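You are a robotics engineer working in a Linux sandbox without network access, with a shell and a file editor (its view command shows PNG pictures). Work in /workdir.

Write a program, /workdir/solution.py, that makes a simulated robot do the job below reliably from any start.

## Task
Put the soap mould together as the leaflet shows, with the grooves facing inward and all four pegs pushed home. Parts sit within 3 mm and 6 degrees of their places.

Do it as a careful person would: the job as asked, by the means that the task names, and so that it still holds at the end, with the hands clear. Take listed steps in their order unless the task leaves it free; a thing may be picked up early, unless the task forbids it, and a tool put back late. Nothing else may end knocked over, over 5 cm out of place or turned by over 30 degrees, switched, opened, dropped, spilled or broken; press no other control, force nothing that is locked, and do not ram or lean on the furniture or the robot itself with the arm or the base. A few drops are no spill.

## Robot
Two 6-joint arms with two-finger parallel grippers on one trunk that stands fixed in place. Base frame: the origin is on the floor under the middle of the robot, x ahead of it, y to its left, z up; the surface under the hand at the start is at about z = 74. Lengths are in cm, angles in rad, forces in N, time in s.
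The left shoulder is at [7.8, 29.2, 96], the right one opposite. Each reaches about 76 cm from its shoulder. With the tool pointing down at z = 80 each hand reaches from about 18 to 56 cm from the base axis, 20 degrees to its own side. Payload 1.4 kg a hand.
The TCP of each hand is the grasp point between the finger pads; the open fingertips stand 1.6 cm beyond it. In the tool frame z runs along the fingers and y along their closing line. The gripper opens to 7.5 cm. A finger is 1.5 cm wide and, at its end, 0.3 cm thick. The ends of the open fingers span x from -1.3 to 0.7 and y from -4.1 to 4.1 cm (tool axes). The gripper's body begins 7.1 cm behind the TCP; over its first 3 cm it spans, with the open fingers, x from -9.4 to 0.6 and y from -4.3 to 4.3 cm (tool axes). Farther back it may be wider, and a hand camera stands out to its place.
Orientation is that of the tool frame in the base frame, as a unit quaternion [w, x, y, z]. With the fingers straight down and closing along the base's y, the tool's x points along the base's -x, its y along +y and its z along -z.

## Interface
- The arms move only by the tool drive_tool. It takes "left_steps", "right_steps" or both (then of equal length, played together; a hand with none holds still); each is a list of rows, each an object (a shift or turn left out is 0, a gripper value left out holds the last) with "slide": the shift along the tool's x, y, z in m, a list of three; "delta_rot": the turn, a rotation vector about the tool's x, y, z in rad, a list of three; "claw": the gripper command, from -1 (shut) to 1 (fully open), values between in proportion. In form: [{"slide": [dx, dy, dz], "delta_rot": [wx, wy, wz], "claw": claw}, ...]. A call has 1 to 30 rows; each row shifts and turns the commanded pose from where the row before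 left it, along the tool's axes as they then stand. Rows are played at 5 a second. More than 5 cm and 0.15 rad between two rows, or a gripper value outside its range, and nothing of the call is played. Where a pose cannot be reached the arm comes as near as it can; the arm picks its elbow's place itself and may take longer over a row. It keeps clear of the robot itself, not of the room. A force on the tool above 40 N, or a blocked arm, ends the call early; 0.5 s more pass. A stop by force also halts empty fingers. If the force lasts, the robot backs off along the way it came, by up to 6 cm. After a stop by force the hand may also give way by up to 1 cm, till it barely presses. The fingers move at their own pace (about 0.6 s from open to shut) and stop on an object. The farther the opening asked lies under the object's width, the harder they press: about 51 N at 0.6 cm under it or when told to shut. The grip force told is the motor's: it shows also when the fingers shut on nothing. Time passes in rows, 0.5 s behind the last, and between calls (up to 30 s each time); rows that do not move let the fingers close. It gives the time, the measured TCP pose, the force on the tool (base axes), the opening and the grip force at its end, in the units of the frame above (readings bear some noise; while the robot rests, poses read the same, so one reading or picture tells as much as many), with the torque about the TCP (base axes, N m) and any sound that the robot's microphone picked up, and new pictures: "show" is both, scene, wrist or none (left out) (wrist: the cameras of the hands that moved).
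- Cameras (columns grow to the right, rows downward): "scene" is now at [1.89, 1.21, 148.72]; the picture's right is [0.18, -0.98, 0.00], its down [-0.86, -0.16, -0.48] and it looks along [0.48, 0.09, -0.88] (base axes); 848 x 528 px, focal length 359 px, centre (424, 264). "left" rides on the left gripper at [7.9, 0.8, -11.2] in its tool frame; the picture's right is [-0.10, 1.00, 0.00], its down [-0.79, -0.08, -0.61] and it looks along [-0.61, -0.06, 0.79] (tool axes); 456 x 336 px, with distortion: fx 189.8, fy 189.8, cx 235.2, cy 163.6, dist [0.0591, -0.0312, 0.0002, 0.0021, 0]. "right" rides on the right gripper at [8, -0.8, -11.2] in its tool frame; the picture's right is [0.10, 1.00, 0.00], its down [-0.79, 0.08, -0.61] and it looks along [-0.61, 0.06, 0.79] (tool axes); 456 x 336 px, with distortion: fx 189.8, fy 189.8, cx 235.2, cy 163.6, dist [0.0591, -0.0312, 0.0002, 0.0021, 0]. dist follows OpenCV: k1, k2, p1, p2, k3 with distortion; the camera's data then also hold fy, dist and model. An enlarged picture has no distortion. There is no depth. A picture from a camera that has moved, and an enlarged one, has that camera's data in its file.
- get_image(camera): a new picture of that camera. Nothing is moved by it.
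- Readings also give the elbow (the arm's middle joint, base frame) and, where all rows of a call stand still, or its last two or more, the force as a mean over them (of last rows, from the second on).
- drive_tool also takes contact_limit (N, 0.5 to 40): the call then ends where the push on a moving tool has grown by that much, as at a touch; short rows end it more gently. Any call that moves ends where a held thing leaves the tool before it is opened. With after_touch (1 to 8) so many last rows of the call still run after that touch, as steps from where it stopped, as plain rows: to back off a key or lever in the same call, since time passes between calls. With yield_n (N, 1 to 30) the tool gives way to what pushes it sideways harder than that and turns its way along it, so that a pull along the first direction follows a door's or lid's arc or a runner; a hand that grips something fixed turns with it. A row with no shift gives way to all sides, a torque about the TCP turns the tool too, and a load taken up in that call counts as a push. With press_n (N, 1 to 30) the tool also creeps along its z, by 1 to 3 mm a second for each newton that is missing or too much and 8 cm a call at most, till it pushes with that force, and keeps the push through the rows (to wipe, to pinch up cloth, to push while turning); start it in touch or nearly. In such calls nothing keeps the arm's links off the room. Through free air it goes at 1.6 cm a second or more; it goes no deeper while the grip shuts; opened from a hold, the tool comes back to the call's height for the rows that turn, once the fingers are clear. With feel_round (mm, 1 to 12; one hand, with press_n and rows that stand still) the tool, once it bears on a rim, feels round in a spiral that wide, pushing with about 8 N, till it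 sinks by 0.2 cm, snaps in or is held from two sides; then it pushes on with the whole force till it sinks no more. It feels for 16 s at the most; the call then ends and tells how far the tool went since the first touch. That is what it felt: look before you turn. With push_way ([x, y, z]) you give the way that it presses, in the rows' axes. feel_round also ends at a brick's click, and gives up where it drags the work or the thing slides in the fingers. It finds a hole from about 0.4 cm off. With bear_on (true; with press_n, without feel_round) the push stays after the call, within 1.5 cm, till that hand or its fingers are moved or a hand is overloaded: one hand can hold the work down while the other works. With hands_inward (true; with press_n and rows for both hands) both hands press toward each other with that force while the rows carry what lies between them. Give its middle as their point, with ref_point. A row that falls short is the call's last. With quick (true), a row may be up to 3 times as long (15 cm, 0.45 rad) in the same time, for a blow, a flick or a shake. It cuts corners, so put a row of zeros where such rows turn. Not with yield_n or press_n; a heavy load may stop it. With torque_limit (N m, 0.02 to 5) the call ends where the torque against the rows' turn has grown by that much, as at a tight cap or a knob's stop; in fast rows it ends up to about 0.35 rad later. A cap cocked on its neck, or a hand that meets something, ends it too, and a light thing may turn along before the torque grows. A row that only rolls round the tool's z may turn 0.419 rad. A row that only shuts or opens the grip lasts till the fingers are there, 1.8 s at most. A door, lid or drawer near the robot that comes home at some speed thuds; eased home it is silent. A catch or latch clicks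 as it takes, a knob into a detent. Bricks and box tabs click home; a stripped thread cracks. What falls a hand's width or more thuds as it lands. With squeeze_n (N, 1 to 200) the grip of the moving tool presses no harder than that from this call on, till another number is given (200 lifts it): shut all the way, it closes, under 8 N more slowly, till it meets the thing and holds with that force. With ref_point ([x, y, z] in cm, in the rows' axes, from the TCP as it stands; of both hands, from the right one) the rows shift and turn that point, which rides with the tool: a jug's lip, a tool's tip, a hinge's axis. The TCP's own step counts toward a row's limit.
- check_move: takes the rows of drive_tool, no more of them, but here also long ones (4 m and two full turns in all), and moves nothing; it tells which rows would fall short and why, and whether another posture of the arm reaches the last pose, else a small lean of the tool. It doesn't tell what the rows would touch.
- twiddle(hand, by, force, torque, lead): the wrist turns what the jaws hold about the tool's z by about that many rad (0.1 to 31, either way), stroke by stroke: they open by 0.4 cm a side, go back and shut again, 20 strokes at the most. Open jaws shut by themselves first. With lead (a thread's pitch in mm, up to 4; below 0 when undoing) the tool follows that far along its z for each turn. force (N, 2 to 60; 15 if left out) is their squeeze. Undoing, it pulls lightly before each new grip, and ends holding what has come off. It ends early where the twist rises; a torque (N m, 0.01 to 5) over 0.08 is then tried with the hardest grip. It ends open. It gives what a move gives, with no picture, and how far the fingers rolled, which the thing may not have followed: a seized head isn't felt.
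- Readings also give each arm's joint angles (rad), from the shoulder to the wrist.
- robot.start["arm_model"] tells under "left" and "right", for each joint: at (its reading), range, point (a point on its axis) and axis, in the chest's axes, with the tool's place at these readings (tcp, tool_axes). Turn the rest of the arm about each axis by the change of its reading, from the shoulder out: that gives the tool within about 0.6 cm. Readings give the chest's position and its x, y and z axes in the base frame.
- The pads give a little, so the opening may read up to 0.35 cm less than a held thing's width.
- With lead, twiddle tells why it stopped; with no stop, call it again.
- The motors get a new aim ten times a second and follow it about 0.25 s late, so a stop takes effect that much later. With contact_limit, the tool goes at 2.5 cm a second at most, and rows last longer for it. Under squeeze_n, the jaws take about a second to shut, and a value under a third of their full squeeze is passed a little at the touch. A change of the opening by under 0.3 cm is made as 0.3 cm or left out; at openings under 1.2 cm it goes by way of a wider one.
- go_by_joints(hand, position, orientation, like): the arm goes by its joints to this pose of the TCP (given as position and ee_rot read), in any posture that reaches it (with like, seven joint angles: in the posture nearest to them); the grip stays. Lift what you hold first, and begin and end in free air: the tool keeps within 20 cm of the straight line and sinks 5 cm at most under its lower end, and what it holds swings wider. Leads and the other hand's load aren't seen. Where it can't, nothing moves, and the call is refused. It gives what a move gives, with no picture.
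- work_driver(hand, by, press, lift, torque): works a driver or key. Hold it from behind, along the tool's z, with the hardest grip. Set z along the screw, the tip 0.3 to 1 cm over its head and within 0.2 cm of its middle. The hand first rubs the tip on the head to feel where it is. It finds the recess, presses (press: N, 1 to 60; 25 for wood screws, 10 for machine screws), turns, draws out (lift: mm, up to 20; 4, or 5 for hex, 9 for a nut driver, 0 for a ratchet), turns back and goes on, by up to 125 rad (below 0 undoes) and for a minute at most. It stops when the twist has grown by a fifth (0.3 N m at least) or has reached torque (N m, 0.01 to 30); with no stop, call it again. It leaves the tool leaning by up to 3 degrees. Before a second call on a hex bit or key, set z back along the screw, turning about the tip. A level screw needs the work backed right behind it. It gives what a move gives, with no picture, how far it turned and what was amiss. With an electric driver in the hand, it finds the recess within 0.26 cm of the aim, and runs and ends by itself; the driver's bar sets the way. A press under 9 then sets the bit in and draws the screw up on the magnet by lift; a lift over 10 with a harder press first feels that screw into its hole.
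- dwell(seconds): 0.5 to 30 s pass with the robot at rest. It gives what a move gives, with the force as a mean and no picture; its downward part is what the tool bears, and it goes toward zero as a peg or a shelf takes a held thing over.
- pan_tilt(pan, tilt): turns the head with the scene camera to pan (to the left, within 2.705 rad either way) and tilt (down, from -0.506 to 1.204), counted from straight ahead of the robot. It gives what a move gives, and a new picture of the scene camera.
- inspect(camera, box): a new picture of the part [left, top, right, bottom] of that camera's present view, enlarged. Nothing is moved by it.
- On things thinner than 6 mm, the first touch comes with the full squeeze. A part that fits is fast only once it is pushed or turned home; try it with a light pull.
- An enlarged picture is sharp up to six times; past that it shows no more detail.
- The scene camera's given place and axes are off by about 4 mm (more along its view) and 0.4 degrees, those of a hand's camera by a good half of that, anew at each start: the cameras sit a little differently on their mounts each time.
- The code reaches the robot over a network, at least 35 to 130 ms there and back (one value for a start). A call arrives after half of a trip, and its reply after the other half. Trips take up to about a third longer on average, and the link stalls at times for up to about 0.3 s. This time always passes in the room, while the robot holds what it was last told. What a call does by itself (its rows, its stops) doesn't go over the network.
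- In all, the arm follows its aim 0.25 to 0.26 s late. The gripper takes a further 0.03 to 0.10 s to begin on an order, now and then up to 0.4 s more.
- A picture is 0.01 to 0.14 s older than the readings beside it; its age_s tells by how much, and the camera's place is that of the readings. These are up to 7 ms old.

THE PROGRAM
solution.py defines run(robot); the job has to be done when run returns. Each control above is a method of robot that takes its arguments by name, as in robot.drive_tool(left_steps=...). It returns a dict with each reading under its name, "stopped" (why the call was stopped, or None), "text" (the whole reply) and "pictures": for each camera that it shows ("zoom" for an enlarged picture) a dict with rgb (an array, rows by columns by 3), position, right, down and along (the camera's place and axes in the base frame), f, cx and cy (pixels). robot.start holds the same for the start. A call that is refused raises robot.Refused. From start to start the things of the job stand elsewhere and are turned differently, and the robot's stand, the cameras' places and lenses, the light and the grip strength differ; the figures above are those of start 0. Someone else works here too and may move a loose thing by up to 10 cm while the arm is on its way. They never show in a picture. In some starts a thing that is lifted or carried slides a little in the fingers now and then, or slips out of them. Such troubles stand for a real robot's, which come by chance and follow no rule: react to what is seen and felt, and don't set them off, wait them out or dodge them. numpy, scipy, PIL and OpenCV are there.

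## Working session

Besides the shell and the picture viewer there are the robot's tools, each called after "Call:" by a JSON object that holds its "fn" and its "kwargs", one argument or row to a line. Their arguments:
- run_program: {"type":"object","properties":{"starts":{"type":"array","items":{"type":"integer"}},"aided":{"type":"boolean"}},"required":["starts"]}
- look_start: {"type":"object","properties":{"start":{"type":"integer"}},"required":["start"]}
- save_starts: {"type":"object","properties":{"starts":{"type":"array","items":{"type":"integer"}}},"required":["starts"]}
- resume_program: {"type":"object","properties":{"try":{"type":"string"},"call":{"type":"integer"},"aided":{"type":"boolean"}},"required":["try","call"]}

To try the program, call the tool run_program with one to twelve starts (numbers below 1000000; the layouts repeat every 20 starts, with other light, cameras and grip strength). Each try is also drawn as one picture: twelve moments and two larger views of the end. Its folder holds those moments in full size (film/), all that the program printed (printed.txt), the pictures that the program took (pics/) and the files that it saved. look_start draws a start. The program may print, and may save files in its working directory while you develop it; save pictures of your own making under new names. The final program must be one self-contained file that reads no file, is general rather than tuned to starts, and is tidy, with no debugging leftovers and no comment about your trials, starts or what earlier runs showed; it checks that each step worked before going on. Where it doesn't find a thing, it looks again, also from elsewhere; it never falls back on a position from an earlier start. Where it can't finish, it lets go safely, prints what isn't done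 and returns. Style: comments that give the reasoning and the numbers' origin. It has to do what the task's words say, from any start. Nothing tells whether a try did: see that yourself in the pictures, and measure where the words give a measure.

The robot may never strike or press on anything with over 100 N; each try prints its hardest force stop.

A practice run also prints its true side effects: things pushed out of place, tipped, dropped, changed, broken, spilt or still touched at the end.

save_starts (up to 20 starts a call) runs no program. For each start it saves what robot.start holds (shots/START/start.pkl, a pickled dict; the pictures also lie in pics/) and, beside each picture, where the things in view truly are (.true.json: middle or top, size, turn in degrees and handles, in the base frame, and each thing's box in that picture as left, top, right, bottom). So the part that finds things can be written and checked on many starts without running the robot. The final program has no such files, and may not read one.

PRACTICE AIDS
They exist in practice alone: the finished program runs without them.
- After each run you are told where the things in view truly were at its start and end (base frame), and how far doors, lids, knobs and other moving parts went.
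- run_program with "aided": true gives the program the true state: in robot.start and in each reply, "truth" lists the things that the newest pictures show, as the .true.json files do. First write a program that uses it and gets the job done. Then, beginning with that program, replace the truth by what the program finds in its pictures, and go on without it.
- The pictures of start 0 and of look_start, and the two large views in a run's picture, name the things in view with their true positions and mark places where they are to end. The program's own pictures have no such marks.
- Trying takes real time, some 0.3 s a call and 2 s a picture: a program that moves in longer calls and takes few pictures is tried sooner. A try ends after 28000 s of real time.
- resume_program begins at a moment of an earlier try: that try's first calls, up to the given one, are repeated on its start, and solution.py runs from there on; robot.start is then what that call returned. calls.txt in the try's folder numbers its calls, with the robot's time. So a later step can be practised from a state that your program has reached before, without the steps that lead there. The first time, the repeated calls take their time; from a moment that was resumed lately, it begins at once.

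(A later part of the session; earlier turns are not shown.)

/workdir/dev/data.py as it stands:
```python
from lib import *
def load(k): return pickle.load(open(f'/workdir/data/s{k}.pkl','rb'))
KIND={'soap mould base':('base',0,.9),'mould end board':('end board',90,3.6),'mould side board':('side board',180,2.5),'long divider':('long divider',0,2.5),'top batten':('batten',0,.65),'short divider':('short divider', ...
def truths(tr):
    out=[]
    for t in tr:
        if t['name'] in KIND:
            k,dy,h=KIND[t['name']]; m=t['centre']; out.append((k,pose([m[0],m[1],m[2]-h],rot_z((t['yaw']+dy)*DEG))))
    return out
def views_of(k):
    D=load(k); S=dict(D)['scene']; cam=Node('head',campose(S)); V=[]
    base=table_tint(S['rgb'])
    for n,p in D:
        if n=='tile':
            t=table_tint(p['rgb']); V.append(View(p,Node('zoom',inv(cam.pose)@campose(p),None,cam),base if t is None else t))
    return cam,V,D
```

```bash
cd /workdir && cat src/g_world.py
```

```text
# ---------------------------------------------------------------------------
# What is known of the table: the parts, the seats that can take them, and the
# looks that keep this up to date. The head stays still, so its camera is the
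# reference for all places.
# ---------------------------------------------------------------------------

def flat_doubt(cm, deg):
    """Spreads of a thing that stands on a level face."""
    return doubt_of([cm, cm, 0.001], [0.01, 0.01, deg])


class Part(Node):
    def __init__(self, kind, number=None):
        super().__init__(kind if number is None else f"{kind} {number}", np.eye(4), SHAPES[kind])
        self.kind, self.seat, self.found, self.fallen = kind, None, False, False
        self.mishaps = collections.Counter()    # by arm and grip

    def doubt(self, cm, deg):
        """Spreads of a loose thing. One that has fallen over may also be tilted, most of all about its length."""
        return doubt_of(1.3 * cm, [2.5 * deg, deg, deg]) if self.fallen else flat_doubt(cm, deg)

    @property
    def plainness(self):
        """How plainly its edges show beside those of the other things; a peg is dark, round and mostly shaded."""
        return 0.4 if self.kind == "peg" else 1.0

    @property
    def turns(self):
        """Turns about the upright axis that leave the part as it was."""
        return {"end board": [0.0], "side board": [0.0], "peg": np.arange(24) * 15 * DEG}.get(self.kind, [0.0, np.pi])


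class Seat:
    """A place for one kind of part. Drawn out along `way` by `depth`, the part is just clear of it."""

    def __init__(self, name, kind, parent, local, depth=0.0, way=UP, holders=()):
        self.name, self.kind, self.parent, self.local = name, kind, parent, local
        self.depth, self.way, self.holders = depth, np.array(way, float), holders
        self.part, self.risk = None, 0.0

    @property
    def nominal(self):
        return self.local if self.parent is None else self.parent.pose @ self.local

    @property
    def pose(self):
        """The nominal pose, following the boards that hold the part wherever their play has put them."""
        T = self.nominal
        holders = [seat for seat in self.holders if seat.part is not None]
        if not holders:
            return T
        x = np.array([apply(inv(T), seat.nominal[:3, 3])[0] * (len(holders) > 1) for seat in holders])
        shifts = np.array([apply(inv(T) @ seat.part.pose @ inv(seat.nominal) @ T, [at, 0, 3]) - [at, 0, 3]
                           for seat, at in zip(holders, x)])
        return T @ pose(shifts.mean(0) * [1, 1, 0], rot_z(shifts[:, 1] @ x / (x @ x + 1e-9)))

    @property
    def sideways(self):
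        return not self.way[2]

    @property
    def approach(self):
        """Where a part comes down to before it enters. Side boards and pegs keep wide of what they have to pass."""
        passing = self.sideways or self.kind == "peg" and bool(self.holders)
        return self.way * (self.depth + 0.3) + ([0, -0.7, 0.4] if passing else [0, 0, 0.7])

    @property
    def slack(self):
        """How far short of home a part may seem. A side board must let the pegs' points into their holes; a divider
        sinks by its own weight, and is hard to measure once it is down in the mould."""
        return 0.22 if self.sideways else 0.45 if "divider" in self.kind else 0.25

    def short_by(self, part):
        """How far the farther end of a part is from home; a side board is judged at the height of its holes."""
        reach = 7.4 if part.kind == "end board" else part.shape.bounds[1, 0]
        ends = apply(inv(self.pose) @ part.pose, [[s * reach, 0, 2.5 * self.sideways] for s in BOTH])
        return (ends @ self.way).max()

    def take(self, part):
        part.ride_on(self.parent)
        self.part, part.seat = part, self

    def release(self):
        self.part.ride_on(None)
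        self.part.seat = None
        self.part = None


def mould_seats(base):
    """The seats of the mould, step by step as on the leaflet."""
    def seat(kind, x, y, z, quarters, depth, holders=(), way=UP):
        return Seat(f"{kind} at ({x:.0f}, {y:.0f})", kind, base, pose([x, y, z], rot_z(quarters * np.pi / 2)),
                    depth, way, holders)

    floor = BASE_TOP - POCKET_DEPTH
    ends = [seat("end board", s * END_X, 0, floor, s, POCKET_DEPTH) for s in BOTH]
    sides = [seat("side board", 0, s * SIDE_Y, BASE_TOP, 1 + s, 3.6, ends, way=[0, -1, 0]) for s in BOTH]
    pegs = [seat("peg", s * END_X, t * PEG_Y, BASE_TOP, 1 + t, TENON_TOP - POCKET_DEPTH, [end])
            for s, end in zip(BOTH, ends) for t in BOTH]
    longs = [seat("long divider", 0, y, BASE_TOP, 0, 5.0, ends) for y in LONG_Y]
    shorts = [seat("short divider", x, 0, BASE_TOP, 1, 5.0, sides) for x in SHORT_X]
    battens = [seat("batten", 0, s * DOWEL_Y, floor + 5.58, 0, 1.62, ends) for s in BOTH]
    return [ends, sides, pegs, longs, shorts, battens]


# The level faces by which each thing is looked for: length, width, height above the table, material, and where
# the thing's own frame may lie relative to the face. Racks show best by the dividers in them.
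CUES = {
    "base": [(33, 23, BASE_TOP, RED_WOOD, [pose()])],
    "long rack": [(24.6, 0.5, RACK_FLOOR + 5, WHITE, [pose([0, -y, 0]) for y in LONG_SLOTS]),
                  (14, 7.4, 1.95, RACK_WOOD, [pose()])],
    "short rack": [(15.4, 0.5, RACK_FLOOR + 5, WHITE, [pose([0, -y, 0]) for y in SHORT_SLOTS]),
                   (14.3, 10, 1.95, RACK_WOOD, [pose(R=rot_z(np.pi / 2))])],
    "side board": [(31, 1.4, 5, BROWN_WOOD, [pose()])],
    "end board": [(22, 1.8, 4.8, PALE_WOOD, [pose()]), (14.8, 1.8, 5.58, PALE_WOOD, [pose()])],
    "batten": [(29, 2, 1.3, DARK_WOOD, [pose()])],
    "peg block": [(14, 3.6, BLOCK_TOP, RACK_WOOD, [pose(R=rot_z(np.pi / 2))])],
}
# The grooves of a board: their places along it, and its half thickness and height.
GROOVES = {"end board": (LONG_Y, 0.9, 5.58), "side board": (SHORT_X, 0.7, 5.0)}


def groove_sign(board, views, things):
    """Toward 1 where the grooves show on the side on which the board's pose has them, toward -1 where on the other.
    On the top or the face, a groove differs from the wood beside it by a tint of 0.35 or more, the grain by 0.03."""
    places, half, top = GROOVES[board.kind]
    votes = []
    for view, side in itertools.product(views, BOTH):
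        points = apply(board.pose, [[x + along, side * y, z] for along in (-0.8, 0.8, 0) for x in places
                                    for y, z in ((half - 0.2, top), (half, 1.5), (half, 3.5))])
        eye, uv = view.camera.pose[:3, 3], view.pixels(points)[0]
        reach, _, normal, _ = look_along(eye, unit(points - eye), things)
        seen = (reach > np.linalg.norm(points - eye, axis=1) - 0.3) & ((normal * unit(eye - points)).sum(1) > 0.3)
        tints = tint_of(view.colours(uv.reshape(3, -1, 2))) * [1, 3, 2]
        contrast = np.linalg.norm(tints[:2] - tints[2], axis=2).min(0)
        votes.extend(side * np.minimum(contrast / 0.17 - 1, 1)[(seen & view.shows(uv)).reshape(3, -1)[:2].all(0)])
    return sum(votes) / (len(votes) + 2)


Match = collections.namedtuple("Match", "merit support share pose")


class World:
    HEAD = 0.12, 1.0        # pan and tilt from which the whole table shows
    TILES = [(x, y, 77) for x in (35, 66) for y in (-32, 15, 62)]
    BORNE_OUT, PLAIN = 0.3, 0.45    # in its true place a thing has a support of 0.4 to 0.7, in a false one under 0.25

    def __init__(self, robot):
        self.robot = robot
        self.arms = [Arm(robot, side) for side in ("left", "right")]
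        self.base = Part("base")
        self.stands = [Part(kind) for kind in ("long rack", "short rack", "peg block")]
        self.steps = mould_seats(self.base)
        self.parts = [Part(step[0].kind, k + 1) for step in self.steps for k in range(len(step))]
        self.slots = []
        for stand, kind, slots, floor, depth in zip(
                self.stands, ("long divider", "short divider", "peg"), (LONG_SLOTS, SHORT_SLOTS, SHORT_SLOTS),
                (RACK_FLOOR, RACK_FLOOR, BLOCK_FLOOR), (1.95, 1.95, BLOCK_TOP)):
            for y, part in zip(slots, self.of_kind(kind)):
                self.slots.append(Seat(f"{stand.kind} at {y:.0f}", kind, stand, pose([0, y, floor]), depth - floor))
                part.pose = self.slots[-1].pose
                self.slots[-1].take(part)
        self.head = self.picture = self.table = self.map = self.record = None
        self.from_edge = self.from_other = np.full((1, 1), 99.0)
        self.levelled = False

    def of_kind(self, kind):
        return [part for part in self.parts if part.kind == kind]

    def group(self, thing):
        """A thing and all that rides on it."""
        return [other for other in [self.base] + self.stands + self.parts if thing in other.chain()]

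    def play_in(self, thing, share=1.0):
        """Doubts about the parts in a stand. Its slots are 2.4 mm too wide, so a jolt leaves a divider leaning by 10
        degrees; its holes let a peg lean by 6."""
        return {part: share * (doubt_of([0.07, 0.07, 0.02], [3, 3, 0.01]) if part.kind == "peg" else
                               doubt_of([0.15, 0.08, 0.02], [6, 0.1, 0.4]))
                for part in self.parts if part.parent is thing and thing in self.stands}

    def holder(self, thing):
        """The arm that holds a thing, if any."""
        return next((arm for arm in self.arms if arm.hand in thing.chain()), None)

    def things(self):
        """All parts and stands whose places are known."""
        return [thing for thing in [self.base] + self.stands + self.parts
                if self.holder(thing) or thing.chain()[-1].found]

    def bodies(self):
        return self.things() + [node for arm in self.arms for node in arm.body]

    # -- pictures -----------------------------------------------------------

    def turn_head(self):
        self.picture = self.robot.pan_tilt(pan=self.HEAD[0], tilt=self.HEAD[1])["pictures"]["scene"]
        self.head = Node("head camera", camera_pose(self.picture))
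        view = View(self.picture, self.head, None, self.bare)
        view.measure_table()
        self.table = view.table

    def _enlarge(self, name, picture, camera, point, zoom):
        height, width = picture["rgb"].shape[:2]
        half = np.array([width, height]) / (2 * zoom)
        local = apply(inv(camera.pose), point)
        middle = local[:2] / max(local[2], 1) * picture["f"] + [picture["cx"], picture["cy"]]
        middle = np.clip(middle, half, [width, height] - half)
        box = np.r_[middle - half, middle + half].round().astype(int).tolist()
        return self.robot.inspect(camera=name, box=box)["pictures"]["zoom"]

    def head_view(self, point, f):
        """An enlarged picture from the head, centred on a point, with about this focal length."""
        picture = self._enlarge("scene", self.picture, self.head, point, min(f / self.picture["f"], 6))
        camera = Node("zoom", inv(camera_pose(self.picture)) @ camera_pose(picture), parent=self.head)
        view = View(picture, camera, self.table, self.bare)
        view.measure_table()
        return view

    def hand_view(self, arm, point=(0, 0, 0), zoom=1.0):
        picture = self._enlarge(arm.side, arm.picture, arm.camera, point, zoom)
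        camera = Node("zoom", inv(arm.reading @ arm.mount) @ camera_pose(picture), parent=arm.camera)
        view = View(picture, camera, arm.table, self.bare)
        if zoom == 1:
            view.measure_table()
            arm.table = view.table
        return view

    # -- surveys ------------------------------------------------------------

    def fit_alone(self, thing, views, cm, deg, starts=1):
        """Fit a loose thing, with what rides on it. Returns its support and the number of its visible marks."""
        group = self.group(thing)
        views = [view for view in views if view.shows(view.pixels(thing.pose[:3, 3])[0], 10)]
        if not views:
            return 0.0, 0
        others = [other for other in self.bodies() if other not in group]
        # Until the head camera's place is refined, the table may seem a few millimetres too high or low.
        doubt = thing.doubt(cm, deg) if self.levelled else doubt_of([cm, cm, 0.3], [0.3, 0.3, deg])
        fit = Fit(views, group, group + others, {thing: doubt, **self.play_in(thing)}, starts, rounds=3, spacing=7)
        # The base tells by itself, whatever has become of the parts on it.
        support, count = max(fit.support(), fit.support(thing)) if thing is self.base else fit.support()
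        return support * min(count / (30 * thing.plainness), 1) / thing.plainness**0.5, count

    def overlaps(self, thing):
        """Whether a thing in its present pose would be inside another one."""
        core = apply(thing.pose, thing.shape.bounds.mean(0) + np.outer(np.linspace(-0.3, 0.3, 7), [1, 0, 0])
                     * np.ptp(thing.shape.bounds, axis=0))
        return any(other.shape.gap(apply(inv(other.pose), core)).min() < 0.2
                   for other in self.things() if thing not in other.chain())

    def search_standing(self, thing, table_map):
        """Look for a thing all over the table, among the places that no other thing takes up. Returns its support."""
        group = self.group(thing)
        best, kept = 0.0, [node.local for node in group]
        last, thing.fallen = kept, False
        for *face, frames in CUES.get(thing.kind, []):
            tried = 0
            for place in table_map.rectangles(*face):
                if best > self.PLAIN or tried > 5:
                    break
                for frame in frames:
                    for node, local in zip(group, last):
                        node.local = local
                    # What rides on a thing tells its ends apart; it will not have been turned right round.
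                    thing.pose = min((place @ pose(R=rot_z(turn)) @ frame for turn in thing.turns),
                                     key=lambda T: apart(T, thing.pose)[1])
                    if not self.overlaps(thing):
                        tried += 1 / len(frames)
                        support, _ = self.fit_alone(thing, table_map.views, 0.6, 1.5, starts=12)
                        if support > best and not self.overlaps(thing):
                            best, kept = support, [node.local for node in group]
        for node, local in zip(group, kept):
            node.local = local
        return best

    def search_fallen(self, part, table_map):
        """Try a part in every attitude where its colour shows unaccounted for. Returns its support."""
        part.fallen, last, shape, obstacles = True, part.pose, part.shape, Obstacles(self, [part])
        middle, length = shape.bounds.mean(0), np.ptp(shape.bounds, axis=0).max()
        rolls = [rot_y(np.pi / 2)] if part.kind == "peg" else [rot_x(roll) for roll in np.arange(-120, 121, 30) * DEG]

        def rested(patch, poses):
            # One camera tells distance badly, but a part has to rest on something.
            return [rest for T in poses for rest in obstacles.rests(T, shape, patch.eye)]

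        def guesses(patch, slope):
            attitudes = [rot_y(slope * DEG) @ rot_z(turn) @ R for turn in (0, np.pi) for R in rolls]
            poses = [patch.place @ pose(R=R) @ pose(-middle) for R in attitudes + [np.eye(3)] * (part.kind == "peg")]
            poses = rested(patch, [patch.aligned(shape, T) for T in poses])
            return sorted((patch.aligned(shape, T) for T in poses), key=lambda T: -patch.share(shape, T))[:16]

        def fitted(patch, T, cm, deg):
            part.pose = T
            support, count = self.fit_alone(part, table_map.views, cm, deg, starts=20)
            T = part.pose
            share = patch.share(shape, T) * (obstacles.room_for_part(T, shape) > -0.8)
            # A board's plain back matches its grooved face too, so it is the sum of what is borne out that counts.
            merit = (support - 0.15) * count * share * (1 - 0.02 * apart(last, T)[1]) * (share > 0.45)
            return Match(merit if obstacles.bears(T, shape) else merit / 2, support, share, T)

        # The chart may fall 2 cm short of the rim of a thing that is no part.
        patches = table_map.patches(shape.material, self.bodies(), functools.partial(self.bare, margin=2))
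        best = Match(0.0, 0.0, 0.0, last)
        for slope, patch in itertools.product((0, -20, 20), patches):
            if patch.length > 0.35 * length and best.support * best.share < self.PLAIN:
                rough = sorted((fitted(patch, T, 0.5, 3) for T in guesses(patch, slope)), key=lambda match: -match.merit)
                fine = [fitted(patch, T, 0.3, 2) for T in rested(patch, [match.pose for match in rough[:5]])]
                log("fallen", slope, *[f"{m.merit:.0f}/{m.support:.2f}/{m.share:.2f}/{apply(m.pose, middle)[2]:.1f}/{tilt_of(m.pose) / DEG:.0f}" for m in sorted(fine, key=lambda m: -m.merit)[:4]])
                best = max([best] + fine, key=lambda match: match.merit)
        if best.merit:
            part.pose = min(rested(patches[0], [best.pose]), key=lambda rest: abs(rest - best.pose)[2, 3])
        # On the base, which is of much the same hue, a peg has faint edges, but its outline still tells.
        return max(best.support, 0.65 * best.share * (part.kind == "peg"))

    def search_seats(self, part, views, least):
        """Look for a part in the empty seats of its kind, where it may have fallen back in. Returns whether it shows
        in one with at least that support."""
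        last = part.pose
        for seat in self.slots + sum(self.steps, []):
            if seat.kind == part.kind and seat.part is None and seat.parent.found:
                part.pose = seat.pose
                seat.take(part)
                doubt = self.play_in(seat.parent).get(part, doubt_of(0.1, 1))
                support, count = Fit(views, [part], self.bodies(), {part: doubt}, starts=20).support()
                log("in seat?", seat.name, support, count)
                if support > least * part.plainness**0.5 and count > 10:
                    return True
                seat.release()
        part.pose = last
        return False

    def search(self, thing, table_map):
        last = thing.pose
        support = self.search_standing(thing, table_map)
        if support < self.PLAIN and thing in self.parts and self.record is not None:
            standing, thing.pose = thing.pose, last
            fallen = self.search_fallen(thing, table_map)
            if fallen < support + 0.05:
                thing.pose, thing.fallen = standing, False
            support = max(support, fallen)
            if self.search_seats(thing, table_map.views, max(self.BORNE_OUT, 0.8 * support)):
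                support, thing.fallen = 1.0, False
        thing.found = support > self.BORNE_OUT
        if not thing.found:
            thing.pose = last
        elif thing.kind in GROOVES and thing.seat is None and groove_sign(thing, table_map.views, self.bodies()) < 0:
            thing.pose = thing.pose @ pose(R=rot_z(np.pi))
        log("search", thing.name, support, thing.fallen, thing.pose[:3, 3], yaw_of(thing.pose) / DEG, tilt_of(thing.pose) / DEG)

    def search_all(self, table_map):
        for thing in self.loose():
            if not thing.found:
                self.search(thing, table_map)

    def lose(self, part):
        """The part is not where it was thought to be."""
        if part.seat is not None:
            part.seat.release()
        part.ride_on(None)
        part.found = False

    def loose(self):
        """The things that stand on the table by themselves, the large ones first."""
        things = [thing for thing in [self.base] + self.stands + self.parts if thing.parent is None]
        return sorted(things, key=lambda thing: [*CUES, thing.kind].index(thing.kind))

    def survey(self):
        """Find everything anew that is no longer in its last known place. The arms must be out of the way."""
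        self.map = TableMap([self.head_view(point, 1100) for point in self.TILES], self.record)
        for thing in self.loose():
            thing.found = thing.found and self.fit_alone(thing, self.map.views, 0.3, 1, starts=8)[0] > self.BORNE_OUT
        self.search_all(self.map)
        if not self.levelled:
            self.level()
            self.search_all(self.map)
            self.chart()
        elif all(thing.found and not thing.fallen for thing in self.loose()):
            self.chart()

    def examine(self):
        """Measure the mounted parts one by one. Those that are gone leave their seats; returns those not home."""
        mounted, proud = self.group(self.base)[1:], []
        views = [self.head_view(apply(self.base.pose, [s * 7.5, t * 5.5, 5]), 2200)
                 for s, t in itertools.product(BOTH, BOTH) if mounted]
        self.fit_alone(self.base, views, 0.1, 0.4)
        for part in mounted:
            seat = part.seat
            part.pose = seat.pose
            doubt = doubt_of([0.07, 0.3, 0.02], [1, 0.1, 1]) if seat.sideways else doubt_of([0.06, 0.05, 0.3], [0.7, 1, 0.2])
            for share in (1, 4):
                # The wide search is only for a part that the narrow one does not find.
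                support, count = Fit(views, [part], self.bodies(), {part: doubt * share}, starts=20 * share).support()
                if support > 0.2 * part.plainness:
                    break
            log("examined", part.name, support, count, seat.short_by(part), own_step(seat.pose, part.pose))
            if support < 0.15 * part.plainness and count > 10:
                # It may only be hard to see; it counts as gone if it shows somewhere else.
                self.lose(part)
                self.search(part, self.map)
                if not part.found:
                    part.pose = seat.pose
                    seat.take(part)
            elif seat.short_by(part) > min(seat.slack, 0.3):
                proud.append(part)
        return proud

    def level(self):
        """Everything stands on the table, which fixes the head camera's height and lean."""
        found = [thing for thing in self.loose() if thing.found]
        if len(found) < 4:
            raise Trouble("too few of the parts show on the table")
        eye = self.head.pose[:3, 3]
        for thing in found:
            p = thing.pose[:3, 3]
            thing.pose = pose(eye + (p - eye) * (TABLE_Z - eye[2]) / (p[2] - eye[2]), rot_z(yaw_of(thing.pose)))
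        doubts = {thing: flat_doubt(0.5, 1) for thing in found}
        Fit(self.map.views, self.things(), self.bodies(), {self.head: doubt_of(0.4, 0.4), **doubts}, rounds=5)
        self.map.layers.clear()
        self.levelled = True

    def chart(self):
        """Chart the table top in cells of 1 cm: how far each is from its edge and from things that are no parts."""
        step = self.map.PX
        xy = self.map.xy[::step, ::step]
        tint = cv2.blur(self.map.tints(0), (step, step))[::step, ::step]
        green = (abs(tint - [-0.3, 0, 0]) < [0.55, 0.085, 0.12]).all(-1) & self.map.tints(0)[::step, ::step].any(-1)
        eye = self.head.pose[:3, 3]
        rays = unit(np.dstack([xy, np.full(xy.shape[:2], TABLE_Z)]).reshape(-1, 3) - eye)
        hidden = look_along(eye, rays, self.bodies())[1].reshape(green.shape)
        parts = ((hidden != TABLE) & (hidden != ROBOT)).astype(np.uint8)
        # The table's legs are green too, but narrow.
        top = cv2.morphologyEx(green | cv2.dilate(parts, np.ones((3, 3))), cv2.MORPH_OPEN, np.ones((9, 9)),
                               borderValue=0)
        _, labels, sizes, _ = cv2.connectedComponentsWithStats(top)
        outline = cv2.convexHull(np.argwhere(labels == 1 + sizes[1:, -1].argmax())[:, ::-1])
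        top = cv2.fillConvexPoly(np.zeros_like(top), outline, 1)
        bare = cv2.medianBlur(green.astype(np.uint8), 3)
        other = top & (1 - cv2.dilate(bare | (hidden != TABLE), np.ones((3, 3))))
        other = cv2.dilate(cv2.medianBlur(other, 3), np.ones((3, 3)))
        self.from_edge, self.from_other = (cv2.distanceTransform(free, cv2.DIST_L2, 5) for free in (top, 1 - other))
        self.record = self.map.record(self.bodies())

    def bare(self, points, margin=0.0):
        return np.minimum(self.charted(self.from_edge, points), self.charted(self.from_other, points)) > margin

    def charted(self, chart, points):
        cell = np.clip((points[..., :2] - TableMap.LOW).round().astype(int), 0, np.array(chart.shape) - 1)
        return chart[cell[..., 0], cell[..., 1]]
```

```bash
cd /workdir && cat src/d_fit.py | head -120; cat dev/fall2.py; ls runs/034_start5002 runs/034_start5002/pics | head -40
```

```text
# ---------------------------------------------------------------------------
# Measuring poses: the edges of the models are laid over pictures and the
# frames in doubt are moved until they match.
# ---------------------------------------------------------------------------

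# Each material's colour on a level face relative to the table top, as (brightness, red over green,
# yellow over blue) in log units, and the spread of these. Measured in pictures from all three cameras.
TINTS = np.array([
    [0.00, 0.00, 0.00],     # unknown
    [-0.25, 0.02, 0.02],    # table, which is shaded next to the parts
    [-0.34, 0.49, 0.45],    # base
    [0.05, 0.32, 0.37],     # end boards
    [-0.32, 0.40, 0.47],    # side boards
    [-0.52, 0.38, 0.32],    # pegs and battens
    [0.32, 0.15, 0.05],     # dividers
    [-0.30, 0.27, 0.31],    # racks
    [-0.60, 0.15, 0.00],    # grippers
    [-0.90, 0.33, 0.35],    # holes
])
TINT_SPREAD = np.array([
    [9.0, 9.0, 9.0], [0.5, 0.07, 0.09], [0.3, 0.09, 0.13], [0.3, 0.09, 0.13], [0.35, 0.09, 0.14],
    [0.3, 0.10, 0.13], [0.35, 0.07, 0.09], [0.4, 0.09, 0.13], [0.45, 0.07, 0.1], [0.7, 0.3, 0.3]])
WALL_SHADE, RECESS_SHADE = -0.48, -0.38   # the light comes from above
TABLE_Z = 74.0


def tint_of(rgb):
    r, g, b = np.moveaxis(np.log(np.asarray(rgb, np.float32) + 12), -1, 0)
    return np.stack([(r + g + b) / 3, r - g, (r + g) / 2 - b], -1)


class View:
    """A picture without distortion and the frame of the camera that took it. `table` is the tint of the table top,
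    and `bare` tells at which points of its plane that is to be expected."""

    def __init__(self, picture, camera, table, bare):
        self.camera, self.table, self.bare, self.rgb = camera, table, bare, picture["rgb"]
        self.f = picture["f"]
        self.centre = np.array([picture["cx"], picture["cy"]]) - 0.5
        self.size = np.array(self.rgb.shape[1::-1])
        self.smooth = cv2.GaussianBlur(self.rgb.astype(np.float32), (0, 0), 0.6)

    def pixels(self, points):
        """Pixels and depths of points in the room."""
        local = apply(inv(self.camera.pose), points)
        return local[..., :2] / np.maximum(local[..., 2:], 1e-3) * self.f + self.centre, local[..., 2]

    def rays(self, uv):
        return unit(np.c_[(uv - self.centre) / self.f, np.ones(len(uv))]) @ self.camera.pose[:3, :3].T

    def shows(self, uv, border=3):
        return ((uv > border) & (uv < self.size - 1 - border)).all(-1)

    def colours(self, uv):
        return cv2.remap(self.smooth, uv.astype(np.float32), None, cv2.INTER_LINEAR, borderMode=cv2.BORDER_REPLICATE)

    def measure_table(self):
        """Bring the table's brightness up to date, if enough of it shows. Its hue is taken only once for each
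        camera, or it could creep from look to look toward that of the walls."""
        first = self.table is None
        if first:
            # Whatever a camera's colour cast, the table top is the greenest large face in the work area.
            uv = self.pixels(np.dstack([*np.meshgrid(np.arange(28, 72), np.arange(-40, 60)), np.full((100, 44), TABLE_Z)]))[0]
            tints = tint_of(self.colours(uv))[self.shows(uv)]
            self.table = np.median(tints[tints[:, 1] <= np.percentile(tints[:, 1], 25)], axis=0)
        tints = tint_of(cv2.blur(self.rgb, (3, 3))[::4, ::4]).reshape(-1, 3)
        like = tints[(abs(tints - self.table) < [0.8, 0.1 if first else 0.05, 0.13]).all(1)]
        if len(like) > 0.04 * len(tints):
            seen = np.median(like[like[:, 0] >= np.percentile(like[:, 0], 30)], axis=0)
            self.table = np.where([True, first, first], seen, self.table)


def look_along(eye, rays, things):
    """What the rays from eye meet: distance, material and how much it lies in the shade."""
    with np.errstate(divide="ignore"):
        reach = np.where(rays[:, 2] < 0, (TABLE_Z - eye[2]) / rays[:, 2], np.inf)
    material = np.where(reach < 150, TABLE, UNKNOWN)
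    normal, shade = np.tile(UP, (len(rays), 1)), np.zeros(len(rays))
    for thing in things:
        T = thing.pose
        own_eye, own_rays = apply(inv(T), eye), rays @ T[:3, :3]
        t, n = thing.shape.cast(own_eye, own_rays)
        hit = np.flatnonzero(t < reach)
        reach[hit], normal[hit], material[hit] = t[hit], n[hit] @ T[:3, :3].T, thing.shape.material
        shade[hit] = RECESS_SHADE * thing.shape.in_recess(own_eye + own_rays[hit] * t[hit, None])
    return reach, material, normal, shade + WALL_SHADE * (1 - np.clip(normal[:, 2], 0, 1))


class Marks:
    """Points on the visible model edges in one view, with the picture's edges found across each."""

    PEAKS = 4

    def __init__(self, view, parts, things, spacing):
        self.view, self.parts = view, parts
        eye = view.camera.pose[:3, 3]
        rows = [self._sample(part, k, eye, spacing) for k, part in enumerate(parts)]
        points, along, rim, owner = (np.concatenate(column) for column in zip(*rows))
        uv, depth = view.pixels(points)
        across = along[:, ::-1] * [1, -1]
        rays = view.rays(np.vstack([uv, uv - 1.8 * across, uv + 1.8 * across]))
        found = reach, material, _, _ = look_along(eye, rays, things)
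        material[(material == TABLE) & ~view.bare(eye + rays * np.minimum(reach, 200)[:, None])] = UNKNOWN
        reach, material, normal, shade = (a.reshape(3, len(uv), *a.shape[1:]) for a in found)
        distance = np.linalg.norm(points - eye, axis=1)
        material[2, rim] = HOLE
        differs = (material[1] != material[2]) | ((normal[1] * normal[2]).sum(1) < 0.9) | (shade[1] != shade[2])
        differs |= ~np.isclose(reach[1], reach[2], atol=1.5)
        own = np.array([part.shape.material for part in parts])[owner]
        # The robot's model is rough, so edges that run beside it are left out.
        keep = (reach[0] > distance - 0.2) & differs & ((material != ROBOT).all(0) | (own == ROBOT))
        keep &= (reach[1:] > distance - 1.0).all(0)
        self.points, self.uv, self.depth, self.owner = points[keep], uv[keep], depth[keep], owner[keep]
        self.across, self.material, self.shade = across[keep], material[1:, keep], shade[1:, keep]

    def _sample(self, part, k, eye, spacing):
        T = part.pose
        segments, sparse, rim = part.shape.outline(apply(inv(T), eye))
        segments = apply(T, segments)
        uv, depth = self.view.pixels(segments)
# regression over recorded drops: python fall2.py [filter...]; -p also plans
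from fall1 import *
import re,ast,io
def cases(pattern):
    for f in sorted(glob.glob(f'/workdir/runs/{pattern}/log.txt')):
        run=f.split('/')[3]
        if not os.path.exists(f'/workdir/runs/{run}/pics'): continue
        L=open(f).read().splitlines()
        for i,l in enumerate(L):
            if 'no longer in' in l:
                name=l.split('the ')[1].split(' is')[0]; st=[x.split()[2] for x in L[i:i+4] if ' STATE ' in x]
                j=next((j for j in range(i,min(i+40,len(L)-1)) if f' search {name} ' in L[j]),None)
                tr=[ast.literal_eval(t) for t in re.findall(r'\(\[.*?\)',L[j+1])] if j and 'truth' in L[j+1] else []
                if st: yield run,st[0],name,tr
if __name__=='__main__':
    a=[x for x in sys.argv[1:] if not x.startswith('-')]
    for run,call,name,tr in cases(a[0]):
        if a[1:] and not any(k in name or k==call for k in a[1:]): continue
        prog._LOG=sys.stdout if '-v' in sys.argv else io.StringIO()
        job=resurvey(run,call); w=job.world; p=next(p for p in w.parts if p.name==name); t0=time.time()
        for o in w.parts:
            if o.fallen: o.found=False
        lost=[o for o in w.loose() if o.kind==p.kind and not o.found]; w.survey()
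        if tr: p=min(lost,key=lambda o:np.linalg.norm(apply(o.pose,o.shape.bounds.mean(0))-tr[0][0])); name=p.name
        c=apply(p.pose,p.shape.bounds.mean(0))
        err=min([(np.linalg.norm(c-t[0]),t) for t in tr],default=(-1,''))
        sup=[l.split(name)[1].split()[0] for l in (prog._LOG.getvalue().splitlines() if '-v' not in sys.argv else []) if f'search {name}' in l]
        print(run[-4:],call,name,'found' if p.found else 'NOT  ',*sup[:1],p.seat.name if p.seat else '',c.round(1),f'tilt {tilt_of(p.pose)/DEG:.0f} err {err[0]:.1f}',err[1] if err[0]>1.2 or not p.found else '',f'{time.time()-t0:.0f}s',flush=True)
runs/034_start5002:
calls.txt
film
film.png
log.txt
look001.jpg
look002.jpg
look003.jpg
look004.jpg
look005.jpg
look006.jpg
look007.jpg
look008.jpg
look009.jpg
look010.jpg
look011.jpg
look012.jpg
look013.jpg
look014.jpg
look015.jpg
look016.jpg
look017.jpg
look018.jpg
look019.jpg
look020.jpg
pics
pre001.pkl
pre003.pkl
pre005.pkl
pre006.pkl
pre007.pkl
pre008.pkl
pre009.pkl
pre010.pkl
pre011.pkl
pre012.pkl
pre013.pkl
pre014.pkl
pre015.pkl
pre016.pkl
```

```bash
cd /workdir && cat src/j_job.py; cat dev/fake.py
```

```text
# ---------------------------------------------------------------------------
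# The job: the leaflet's steps in their order, and what to do when one fails.
# ---------------------------------------------------------------------------

class Job:
    PATIENCE = 8            # troubles put up with over any one part before the job is given up
    BASE_X = 38, 43.5       # with its middle this far ahead, both side boards are in easy reach
    AWKWARD = 12.5          # a batten's route that costs more is worth a pull

    def __init__(self, robot):
        self.robot, self.world = robot, World(robot)
        self.hands = Handling(self.world)
        self.surveyed = self.arranged = False
        self.pulls, self.presses, self.fetches = (collections.Counter() for _ in range(3))
        self.busy_with, self.proud = None, []

    def open_seats(self):
        """The empty seats of the first step that is not finished."""
        empty = ([seat for seat in step if seat.part is None] for step in self.world.steps)
        return next((seats for seats in empty if seats), [])

    def run(self):
        troubles = collections.Counter()
        while max(troubles.values(), default=0) <= self.PATIENCE:
            try:
                if self.advance():
                    break
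            except Exception as trouble:
                # Whatever went wrong, the way on is to look at the table afresh.
                print("Trouble:", trouble)
                log("TROUBLE", trouble, "" if isinstance(trouble, Trouble) else _tb.format_exc())
                troubles[len(self.world.group(self.world.base))] += 1
                self.surveyed = False
        self.finish()

    def wanted(self, arm):
        """Whether to go on with the arm's load: its turn has come, and the grip on it has not failed twice."""
        return any(seat.kind == arm.load.kind for seat in self.open_seats()) and arm.load.mishaps[arm, arm.grip.name] < 2

    def advance(self):
        """Do the next thing. Returns whether the mould is finished."""
        world, hands = self.world, self.hands
        log(self)
        strangers = [arm for arm in world.arms if not arm.acquainted]
        carrier = next((arm for arm in world.arms if arm.load is not None), None)
        to_press = [part for part in self.proud if self.presses[part] < 2]
        if not self.surveyed:
            self.take_stock()
        elif strangers:
            hands.get_acquainted(strangers[0])
        elif carrier and not self.wanted(carrier):
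            self.set_down(carrier)
        elif not carrier and to_press:
            self.press_home(to_press[0])
        elif not carrier and not self.arranged:
            self.arranged = not self.arrange()
        elif self.open_seats():
            seats = self.open_seats()
            self.next_hop()
            # Each step of the leaflet is checked before the next one covers it.
            self.surveyed &= any(seat.part is None for seat in seats)
            hands.wary = True
        else:
            return True
        return False

    def take_stock(self):
        """Get the hands out of the way and see where everything is."""
        world, hands = self.world, self.hands
        for arm in world.arms:
            if arm.lost_load:
                world.lose(arm.load)
                arm.load = None
            if arm.load is None and arm not in hands.parked and arm.gap < 2:
                arm.set_opening(2)
            hands.park(arm)
        if world.head is None:
            world.turn_head()
        world.survey()
        hands.wary = False
        if not world.base.found:
            hands.look_round()
        if not world.base.found:
            raise Trouble("the base does not show")
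        self.proud = world.examine()
        self.surveyed, self.arranged = True, False

    # -- bringing things within reach -----------------------------------------

    def batten_cost(self, batten):
        routes = [Planner(self.world, batten, seat, built=True).route(relays=False)
                  for seat in self.world.steps[-1] if seat.part is None]
        return min([route[0].cost for route in routes if route], default=99)

    def pull_batten(self, batten):
        """Pull a batten to where it is easier to take. Returns whether there was such a pull."""
        here, rated = batten.pose, []
        for pull in pulls_for(self.world, batten, 9) if self.pulls[batten] < 3 else []:
            # The outcome is not certain, so it is rated a centimetre early too.
            costs = []
            for place in [pull.outcome(pull.distance - early) for early in (0, 1)]:
                batten.pose = place
                costs.append(self.batten_cost(batten))
            batten.pose = here
            rated.append((np.mean(costs) + pull.pitch * 3 - pull.distance / 10 + abs(pull.roll), pull))
        if rated:
            pull = min(rated, key=lambda found: found[0])[1]
            log("PULL", batten.name, pull.arm.side, pull.along, pull.pitch / DEG, "roll", pull.roll, pull.distance, min(r[0] for r in rated))
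            self.pulls[batten] += 1
            self.surveyed = self.hands.pull(pull)
        return bool(rated)

    def arrange(self):
        """Pull the base or a batten nearer, best before the mould is in the way. Returns whether one was pulled."""
        world = self.world
        awkward = [part for part in world.of_kind("batten") if part in world.loose() and part.found and not part.fallen
                   and self.pulls[part] < 3 and self.batten_cost(part) > self.AWKWARD]
        ahead = world.base.pose[0, 3]
        bare = len(world.group(world.base)) == 1
        if bare and self.pulls[world.base] < 2 and (ahead > self.BASE_X[1] or awkward and not self.pulls):
            pull = max(pulls_for(world, world.base, min(ahead - self.BASE_X[0], 8)), default=None,
                       key=lambda pull: pull.distance - pull.pitch)
            if pull is not None:
                log("PULL base", pull.arm.side, pull.pitch / DEG, pull.distance)
                self.pulls[world.base] += 1
                self.surveyed = self.hands.pull(pull)
                return True
        return any(self.pull_batten(batten) for batten in awkward)

    # -- mounting -------------------------------------------------------------

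    @staticmethod
    @contextlib.contextmanager
    def trying(hop):
        """A grip counts against itself until it has worked, so that a failed plan is not made again and again."""
        hop.part.mishaps[hop.arm, hop.grip.name] += 1
        yield
        hop.part.mishaps[hop.arm, hop.grip.name] -= 1

    def best_route(self, parts, seats, margin):
        """The seat that is hardest to serve comes first, while the others are still free to set a part down in."""
        best = [min(filter(None, (Planner(self.world, part, seat, margin).route() for part in parts)),
                    key=lambda route: route[0].cost, default=None) for seat in seats]
        return max(filter(None, best), key=lambda route: route[0].cost, default=None)

    def next_hop(self):
        world, seats = self.world, self.open_seats()
        held = [arm.load for arm in world.arms if arm.load is not None]
        if self.busy_with is not None and self.busy_with[1].part is None and self.busy_with[0] in world.things():
            parts, seats = [self.busy_with[0]], [self.busy_with[1]]
        else:
            parts = held or [part for part in world.of_kind(seats[0].kind)
                             if part in world.things() and part.parent is not world.base]
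        route = self.best_route(parts, seats, 0.4) or self.best_route(parts, seats, 0.15)
        if route is None:
            self.busy_with = None
            if any(self.stand_up(part, seats[0]) for part in parts if part.fallen):
                return
            if held:
                return self.set_down(world.holder(held[0]))
            if any(self.fetch(part) if part.fallen else part.kind == "batten" and self.pull_batten(part) for part in parts):
                return
            self.hands.look_round()
            raise Trouble(f"no {seats[0].kind} can be brought to its place")
        hop = route[0]
        log("HOP", hop.part.name, hop.arm.side, hop.grip.name, "->", hop.seat.name, hop.cost, len(route))
        self.busy_with = hop.part, route[-1].seat
        with self.trying(hop):
            if not held:
                self.hands.take(hop)
            home = self.hands.put(hop)
        if not home and hop.seat.parent is world.base:
            self.press_home(hop.part)

    def stand_up(self, part, seat):
        """Get a part that has fallen over into a hand, upright. Returns whether there was a way."""
        plans = (Handover(self.world, part, seat, margin) for margin in (0.3, 0.1, -0.1))
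        plan = next((plan for plan in plans if plan.plan()), None)
        if plan is not None:
            log("HANDOVER", part.name, plan.margin, plan.give.arm.side, plan.give.grip.name, "->", plan.take.grip.name, plan.take.start / DEG, plan.take.cost, plan.place[:3, 3], yaw_of(plan.place) / DEG, tilt_of(plan.place) / DEG)
            with self.trying(plan.give), self.trying(plan.take):
                self.hands.hand_over(plan)
            part.fallen = False
        return plan is not None

    def fetch(self, part):
        """Pick up a part that lies awkwardly, if only to lay it down in a better place. Returns whether there was a way."""
        hop = any_pick(self.world, part) if self.fetches[part] < 4 else None
        if hop is not None:
            log("FETCH", part.name, hop.arm.side, hop.grip.name, hop.grip.point, hop.grip.attitude[2], hop.cost)
            self.fetches[part] += 1
            with self.trying(hop):
                self.hands.take(hop)
        return hop is not None

    def press_home(self, part):
        route = Planner(self.world, part, part.seat).route(relays=False)
        self.presses[part] += 1
        log("PRESS", part.name, len(route))
        if route:
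            self.surveyed = False
            self.hands.press_home(route[0]._replace(turn=route[0].start))

    # -- ending ---------------------------------------------------------------

    def set_down(self, arm):
        """Stand the arm's load somewhere safe, or else lay it on the bare table."""
        part = arm.load
        seats = [seat for seat in spare_seats(self.world, part) if seat.parent is not self.world.base]
        routes = (Planner(self.world, part, seat).route(relays=False) for seat in seats * (not arm.grip.flat))
        route = min(itertools.islice(filter(None, routes), 10), key=lambda route: route[0].cost, default=None)
        log("SET DOWN", part.name, route and route[0].seat.name)
        self.surveyed = False
        if route and part.mishaps[arm, arm.grip.name] < 4:
            part.mishaps[arm, arm.grip.name] += 1
            self.hands.put(route[0])
        else:
            self.hands.lay_down(arm)

    def finish(self):
        """Let go, get the hands clear and say what is left undone."""
        for arm in self.world.arms:
            for step in (self.set_down, self.hands.lay_down):
                    if arm.load is not None and not arm.lost_load:
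                        step(arm)
                self.hands.park(arm)
        undone = [seat.name for seat in sum(self.world.steps, []) if seat.part is None or seat.part in self.proud]
        if undone or not self.surveyed:
            print("Not done:", ", ".join(undone) or "the last check of the mould")


def run(robot):
    Job(robot).run()
from data import *
class Fake:
    def __init__(s,k):
        s.D=load(k); s.start=pickle.load(open(f'/workdir/shots/{k}/start.pkl','rb')); s.tiles=[p for n,p in s.D if n=='tile']; s.i=0
    def pan_tilt(s,**k): return {'pictures':{'scene':dict(s.D)['scene']}}
    def inspect(s,camera,box):
        s.i+=1; return {'pictures':{'zoom':s.tiles[(s.i-1)%6]}}
def park(W):
    for a in W.arms:
        q=np.array([a.sign*1.35,.1,1.7,1.3,0,0]); a.hand.local=tool_pose(a.side,q)
        for n,f in zip(a.links,arm_frames(a.side,q)): n.local=f
def surveyed(k):
    R=Fake(k); W=World(R); park(W); W.turn_head(); W.survey(); return W
if __name__=='__main__':
  for k in map(int,sys.argv[1:]):
    t0=time.time(); W=surveyed(k); tr=truths(dict(W.robot.D)['truth'])
    pairs=[(T,min(W.of_kind(n) or [W.base],key=lambda p:apart(p.pose,T)[0])) for n,T in tr]
    A=np.array([T[:2,3] for T,p in pairs]); B=np.array([p.pose[:2,3] for T,p in pairs]); a,b=A-A.mean(0),B-B.mean(0); th=np.arctan2((a[:,0]*b[:,1]-a[:,1]*b[:,0]).sum(),(a*b).sum())
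    e=np.linalg.norm(a@rot_z(th)[:2,:2].T-b,axis=1); ye=[abs(min((wrap(yaw_of(p.pose)+t-yaw_of(T)-th) for t in p.turns),key=abs))/DEG*(p.kind!='peg') for T,p in pairs]
    print(k,[t.name for t in W.loose() if not t.found],f'max {e.max():.2f} {pairs[e.argmax()][1].name} yaw {max(ye):.1f} {pairs[np.argmax(ye)][1].name} lean {max(tilt_of(p.pose) for p in W.parts)/DEG:.1f} {time.time()-t0:.0f}s',flush=True)
    pickle.dump(({p.name:p.local for p in [W.base,W.head]+W.stands+W.parts}),open(f'/workdir/data/w{k}.pkl','wb'))
```

```bash
cd /workdir && cat dev/fall1.py dev/fall0.py; head -40 runs/034_start5002/log.txt | cut -c1-200; ls runs/034_start5002/pics | head -20
```

```text
# offline: the map, the chart and the patches right after a drop
from fall0 import *
def earlier(run,call):
    """the record of the last complete survey before that call"""
    C=['inspect' in l for l in open(f'/workdir/runs/{run}/calls.txt').read().splitlines()]; S=sorted(int(f.split('_')[-1][:-4]) for f in glob.glob(f'/workdir/runs/{run}/state_*.pkl'))
    for i in range(int(call)-1,0,-1):
        if C[i-1:i+6]==[False]+[True]*6 and np.allclose(pics(run,i,1)[0]['along'],pics(run,0,1)[0]['along'],atol=.003):
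            r=R(); w=prog._load(f'/workdir/runs/{run}/state_{min(s for s in S if s>i)}.pkl',r).world
            if all(t.found and not t.fallen for t in w.loose()):
                r.pics=pics(run,i); return TableMap([w.head_view(p,1100) for p in w.TILES]).record(w.bodies())
def resurvey(run,call):
    r=R(); job=prog._load(f'/workdir/runs/{run}/state_{call}.pkl',r); upgrade(job); w=job.world; r.pics=pics(run,call,10); w.record=earlier(run,call)
    for a in w.arms:
        if a.lost_load: w.lose(a.load); a.load=None
        a.hand.local=a.model.pose_at(a.resting)
        for n,f in zip(a.links,arm_frames(a.side,a.resting)): n.local=f
    return job
def mapim(W,h=0):
    t=W.map.tints(h)+W.table; g=t[...,0]-t[...,1]/2+t[...,2]/3; r=g+t[...,1]; b=(r+g)/2-t[...,2]
    im=np.ascontiguousarray(np.clip(np.exp(np.dstack([r,g,b]))-12,0,255).astype(np.uint8))
    for m,c in ((W.from_edge>0,(255,0,0)),(W.from_other==0,(0,0,255))):
        m=cv2.resize(m.astype(np.uint8),None,fx=4,fy=4,interpolation=0); cv2.drawContours(im,cv2.findContours(m,cv2.RETR_LIST,1)[0],-1,c,1)
    return im[::-1,::-1].copy()
if __name__=='__main__':
    prog._LOG=sys.stdout
    job=resurvey(*sys.argv[1:3]); w=job.world; keep=w.from_edge,w.from_other; w.survey(); w.from_edge,w.from_other=keep
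    cv2.imwrite('/workdir/tmp/a.png',cv2.resize(mapim(w),None,fx=2,fy=2)[...,::-1])
# offline: survey with recorded tiles, then plan a hand-over
import sys,json,glob
sys.path.insert(0,'/workdir/dev')
from replay import *
def pics(run,call,n=6):
    """the first n enlarged pictures after that call"""
    before=sum('inspect' in l for l in open(f'/workdir/runs/{run}/calls.txt').read().splitlines()[:int(call)]); out=[]
    for f in sorted(glob.glob(f'/workdir/runs/{run}/pics/*_zoom.png'),key=lambda f:int(f.split('/')[-1].split('_')[0]))[before:before+n]:
        d=json.load(open(f[:-3]+'json')); d['rgb']=cv2.imread(f)[:,:,::-1].copy(); out.append(d)
    return out
def upgrade(job):
    for p in [job.world.base]+job.world.stands+job.world.parts:
        p.__dict__.setdefault("fallen",False); p.__dict__.setdefault('mishaps',collections.Counter())
    for st in job.world.slots+sum(job.world.steps,[]): st.__dict__.setdefault('risk',0.)
    for a in job.world.arms:
        if not hasattr(a,'model'): a.model=Kinematics(a.side); a.resting=np.array([a.sign*1.35,0.1,1.7,1.3,0,0])
def show(world,things,name='a'):
    ims=[]
    for t in things:
        v=max(world.map.views,key=lambda v:np.minimum(v.pixels(t.pose[:3,3])[0],v.size-v.pixels(t.pose[:3,3])[0]).min())
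        m=Marks(v,[t],world.bodies(),4); m.search(np.full(len(m.uv),4.)); ims.append(prog.draw(m,1))
    cv2.imwrite(f'/workdir/tmp/{name}.png',np.hstack(ims)[:,:,::-1])
if __name__=='__main__':
    run,call=sys.argv[1],sys.argv[2]
    r=R(); job=prog._load(f'/workdir/runs/{run}/state_{call}.pkl',r); upgrade(job); w=job.world; r.pics=pics(run,call)
    prog._LOG=sys.stdout
    for a in w.arms:
        if a.lost_load: w.lose(a.load); a.load=None
        a.hand.local=a.model.pose_at(a.resting)
        for n,f in zip(a.links,arm_frames(a.side,a.resting)): n.local=f
    t0=time.time(); w.survey(); print('survey',time.time()-t0)
    fallen=[p for p in w.parts if p.fallen]; show(w,fallen)
    for p in fallen:
        seat=next(s for st in w.steps for s in st if s.kind==p.kind and s.part is None)
        t0=time.time(); print('route',len(Planner(w,p,seat).route()),time.time()-t0)
        for margin in (0.3,0.1,-0.1):
            t0=time.time(); H=Handover(w,p,seat,margin); ok=H.plan(); print(margin,ok,time.time()-t0,[(a.side,[(round(float(c),1),g.name) for c,g in H._picks(a)[:3]]) for a in w.arms])
            if ok: print(H.give.arm.side,H.give.grip.name,'->',H.take.grip.name,H.take.start,H.take.cost,H.place[:3,3],yaw_of(H.place)/DEG,tilt_of(H.place)/DEG); break
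   0 STATE 0 open ['end board at (-13, 0)'] 2
   5    move l 21 gap 7.50 by [-18.98 42.89 2.34] lag [-0.11 -0.09 -0.09 | 0.2 -0.1  0.1] F [0, 1, 1] 
  10    move r 22 gap 7.50 by [-19.16 -43.39 -2.36] lag [ 0.01  0.24 -0.01 | 0.1 -0.1 -0.1] F [0, 1, 0] 
  25 search base 0.68 False [40.57 4.02 73.37] 76.74 0.20
  38 search long rack 0.37 False [50.72 46.93 73.53] -0.60 0.14
  59 search short rack 0.44 False [40.39 -23.76 73.67] 3.23 0.11
  68 search side board 1 0.42 False [43.92 32.44 73.74] -166.95 0.15
  70 search side board 2 0.39 False [45.79 25.72 73.68] -179.34 0.16
  92 search end board 1 0.14 False [0.00 0.00 0.00] 0.00 0.00
  95 search end board 2 0.14 False [0.00 0.00 0.00] 0.00 0.00
 104 search batten 1 0.78 False [59.81 3.93 73.54] -86.17 0.01
 104 search batten 2 0.75 False [51.54 63.33 73.57] -23.37 0.17
 116 search peg block 0.46 False [54.81 -23.64 73.80] -12.05 0.07
 128 search end board 1 0.09 False [0.00 0.00 0.00] 0.00 0.00
 133 search end board 2 0.09 False [0.00 0.00 0.00] 0.00 0.00
 141 STATE 9 open ['end board at (-13, 0)'] 2
 168    move l 23 open 7.5 gap 7.50 by [28.54 -39.82 -11.37] lag [-0.25 -0.01  0.05 |-0.3 -0.0  0.1] F [1, -1, 1] 
 171    look 1 l un 259 sup 0.63 0.59 low 0.50 hand [-0.11 -0.63 -0.24 |-0.0 -3.8 -5.8]
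 173 mount [ 0.27  0.03  0.20 |-0.0  0.0  0.1] 0.48 80 look 2
 173 STATE 13 open ['end board at (-13, 0)'] 2
 177    move l 22 gap 7.50 by [-28.18 39.92 11.41] lag [-0.13 -0.04 -0.22 | 0.1  0.0  0.1] F [0, 0, -1] 
 181    move r 24 open 7.5 gap 7.50 by [28.42 47.49 -11.45] lag [-0.17  0.14 -0.12 | 0.1 -0.1 -0.1] F [-1, -2, 0] 
 185    look 3 r un 269 sup 0.54 0.56 low 0.39 hand [ 0.16 -0.90 -0.00 |-0.2  1.0 -0.5]
 186 mount [-0.43  0.03  0.12 |-0.0 -0.0 -0.0] 0.49 80 look 4
 186 STATE 18 open ['end board at (-13, 0)'] 2
 202 PULL batten 1 right 6 25.00 roll 1 6.00 7.62
 210    move r 24 open 0.0 gap 0.00 by [20.71 6.25 1.79] lag [ 0.04  0.17  0.08 | 0.3 -0.1 -0.1] F [0, 0, 1] 
 213    look 5 r un 63 sup 0.46 0.69 low 0.62 hand [ 0.06 -0.05 -0.05 | 0.4  0.3 -0.2] batten 1 [-0.00 -0.00  0.00 | 0.0 -0.0 -0.0] 0.68
 215    move r 5 gap 0.00 by [0.02 -0.22 -9.57] lag [ 0.07 -0.03  0.09 | 0.2  0.4  0.2] F [-5, -2, 1] 
 218    look 6 r un 10 sup 0.36 0.69 low 0.59 hand [-0.03 -0.03 -0.02 | 0.1 -0.0  0.1] batten 1 [ 0.00  0.00 -0.00 | 0.0  0.0  0.0] 0.65
 220    move r 4 gap 0.00 by [1.27 0.14 -2.90] lag [ 0.02  0.05  0.14 | 0.2  0.3  0.1] F [4, 3, -2] 
 223    look 7 r un 3 sup 0.31 0.67 low 0.58 hand [-0.03  0.10  0.09 |-0.1  0.0  0.1] batten 1 [-0.00 -0.00 -0.00 | 0.0  0.0 -0.0] 0.58
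 226    move r 3 gap 0.00 by [-1.35 -0.10 -0.18] lag [ 0.18  0.12  0.03 | 0.3  0.0  0.1] F [2, 1, 0] 
 226 pulled 0.11 0.11 [2.40 0.70 -0.20]
 230    move r 3 gap 0.00 by [-1.38 -0.20 0.00] lag [ 0.52  0.09  0.17 | 0.5 -0.8 -0.1] F [3, 1, 1] 
 230 pulled 0.97 -0.05 [2.90 1.10 0.60]
 234    move r 3 gap 0.00 by [-1.72 -0.17 -0.25] lag [ 0.56  0.12  0.28 | 0.6 -0.9 -0.1] F [3, 1, 0] 
 234 pulled 2.13 0.12 [2.90 0.60 0.40]
 236    move r 3 gap 0.00 by [-1.75 -0.20 -0.38] lag [ 0.71  0.18  0.40 | 0.8 -1.5 -0.4] F [4, 1, 1] 
 236 pulled 3.17 0.15 [3.50 0.60 1.10]
000_left.json
000_left.png
000_right.json
000_right.png
000_scene.json
000_scene.png
004_scene.json
004_scene.png
005_zoom.json
005_zoom.png
006_zoom.json
006_zoom.png
007_zoom.json
007_zoom.png
008_zoom.json
008_zoom.png
009_zoom.json
009_zoom.png
010_zoom.json
010_zoom.png
```

```bash
cd /workdir && python -c "
import cv2,numpy as np
ims=[cv2.imread(f'runs/034_start5002/pics/{k:03d}_zoom.png') for k in (5,8)]+[cv2.imread('runs/034_start5002/pics/004_scene.png')]
ims.append(np.zeros_like(ims[0]))
cv2.imwrite('tmp/a.png',np.vstack([np.hstack(ims[:2]),np.hstack(ims[2:])]))
"
```

```text
(no output)
```

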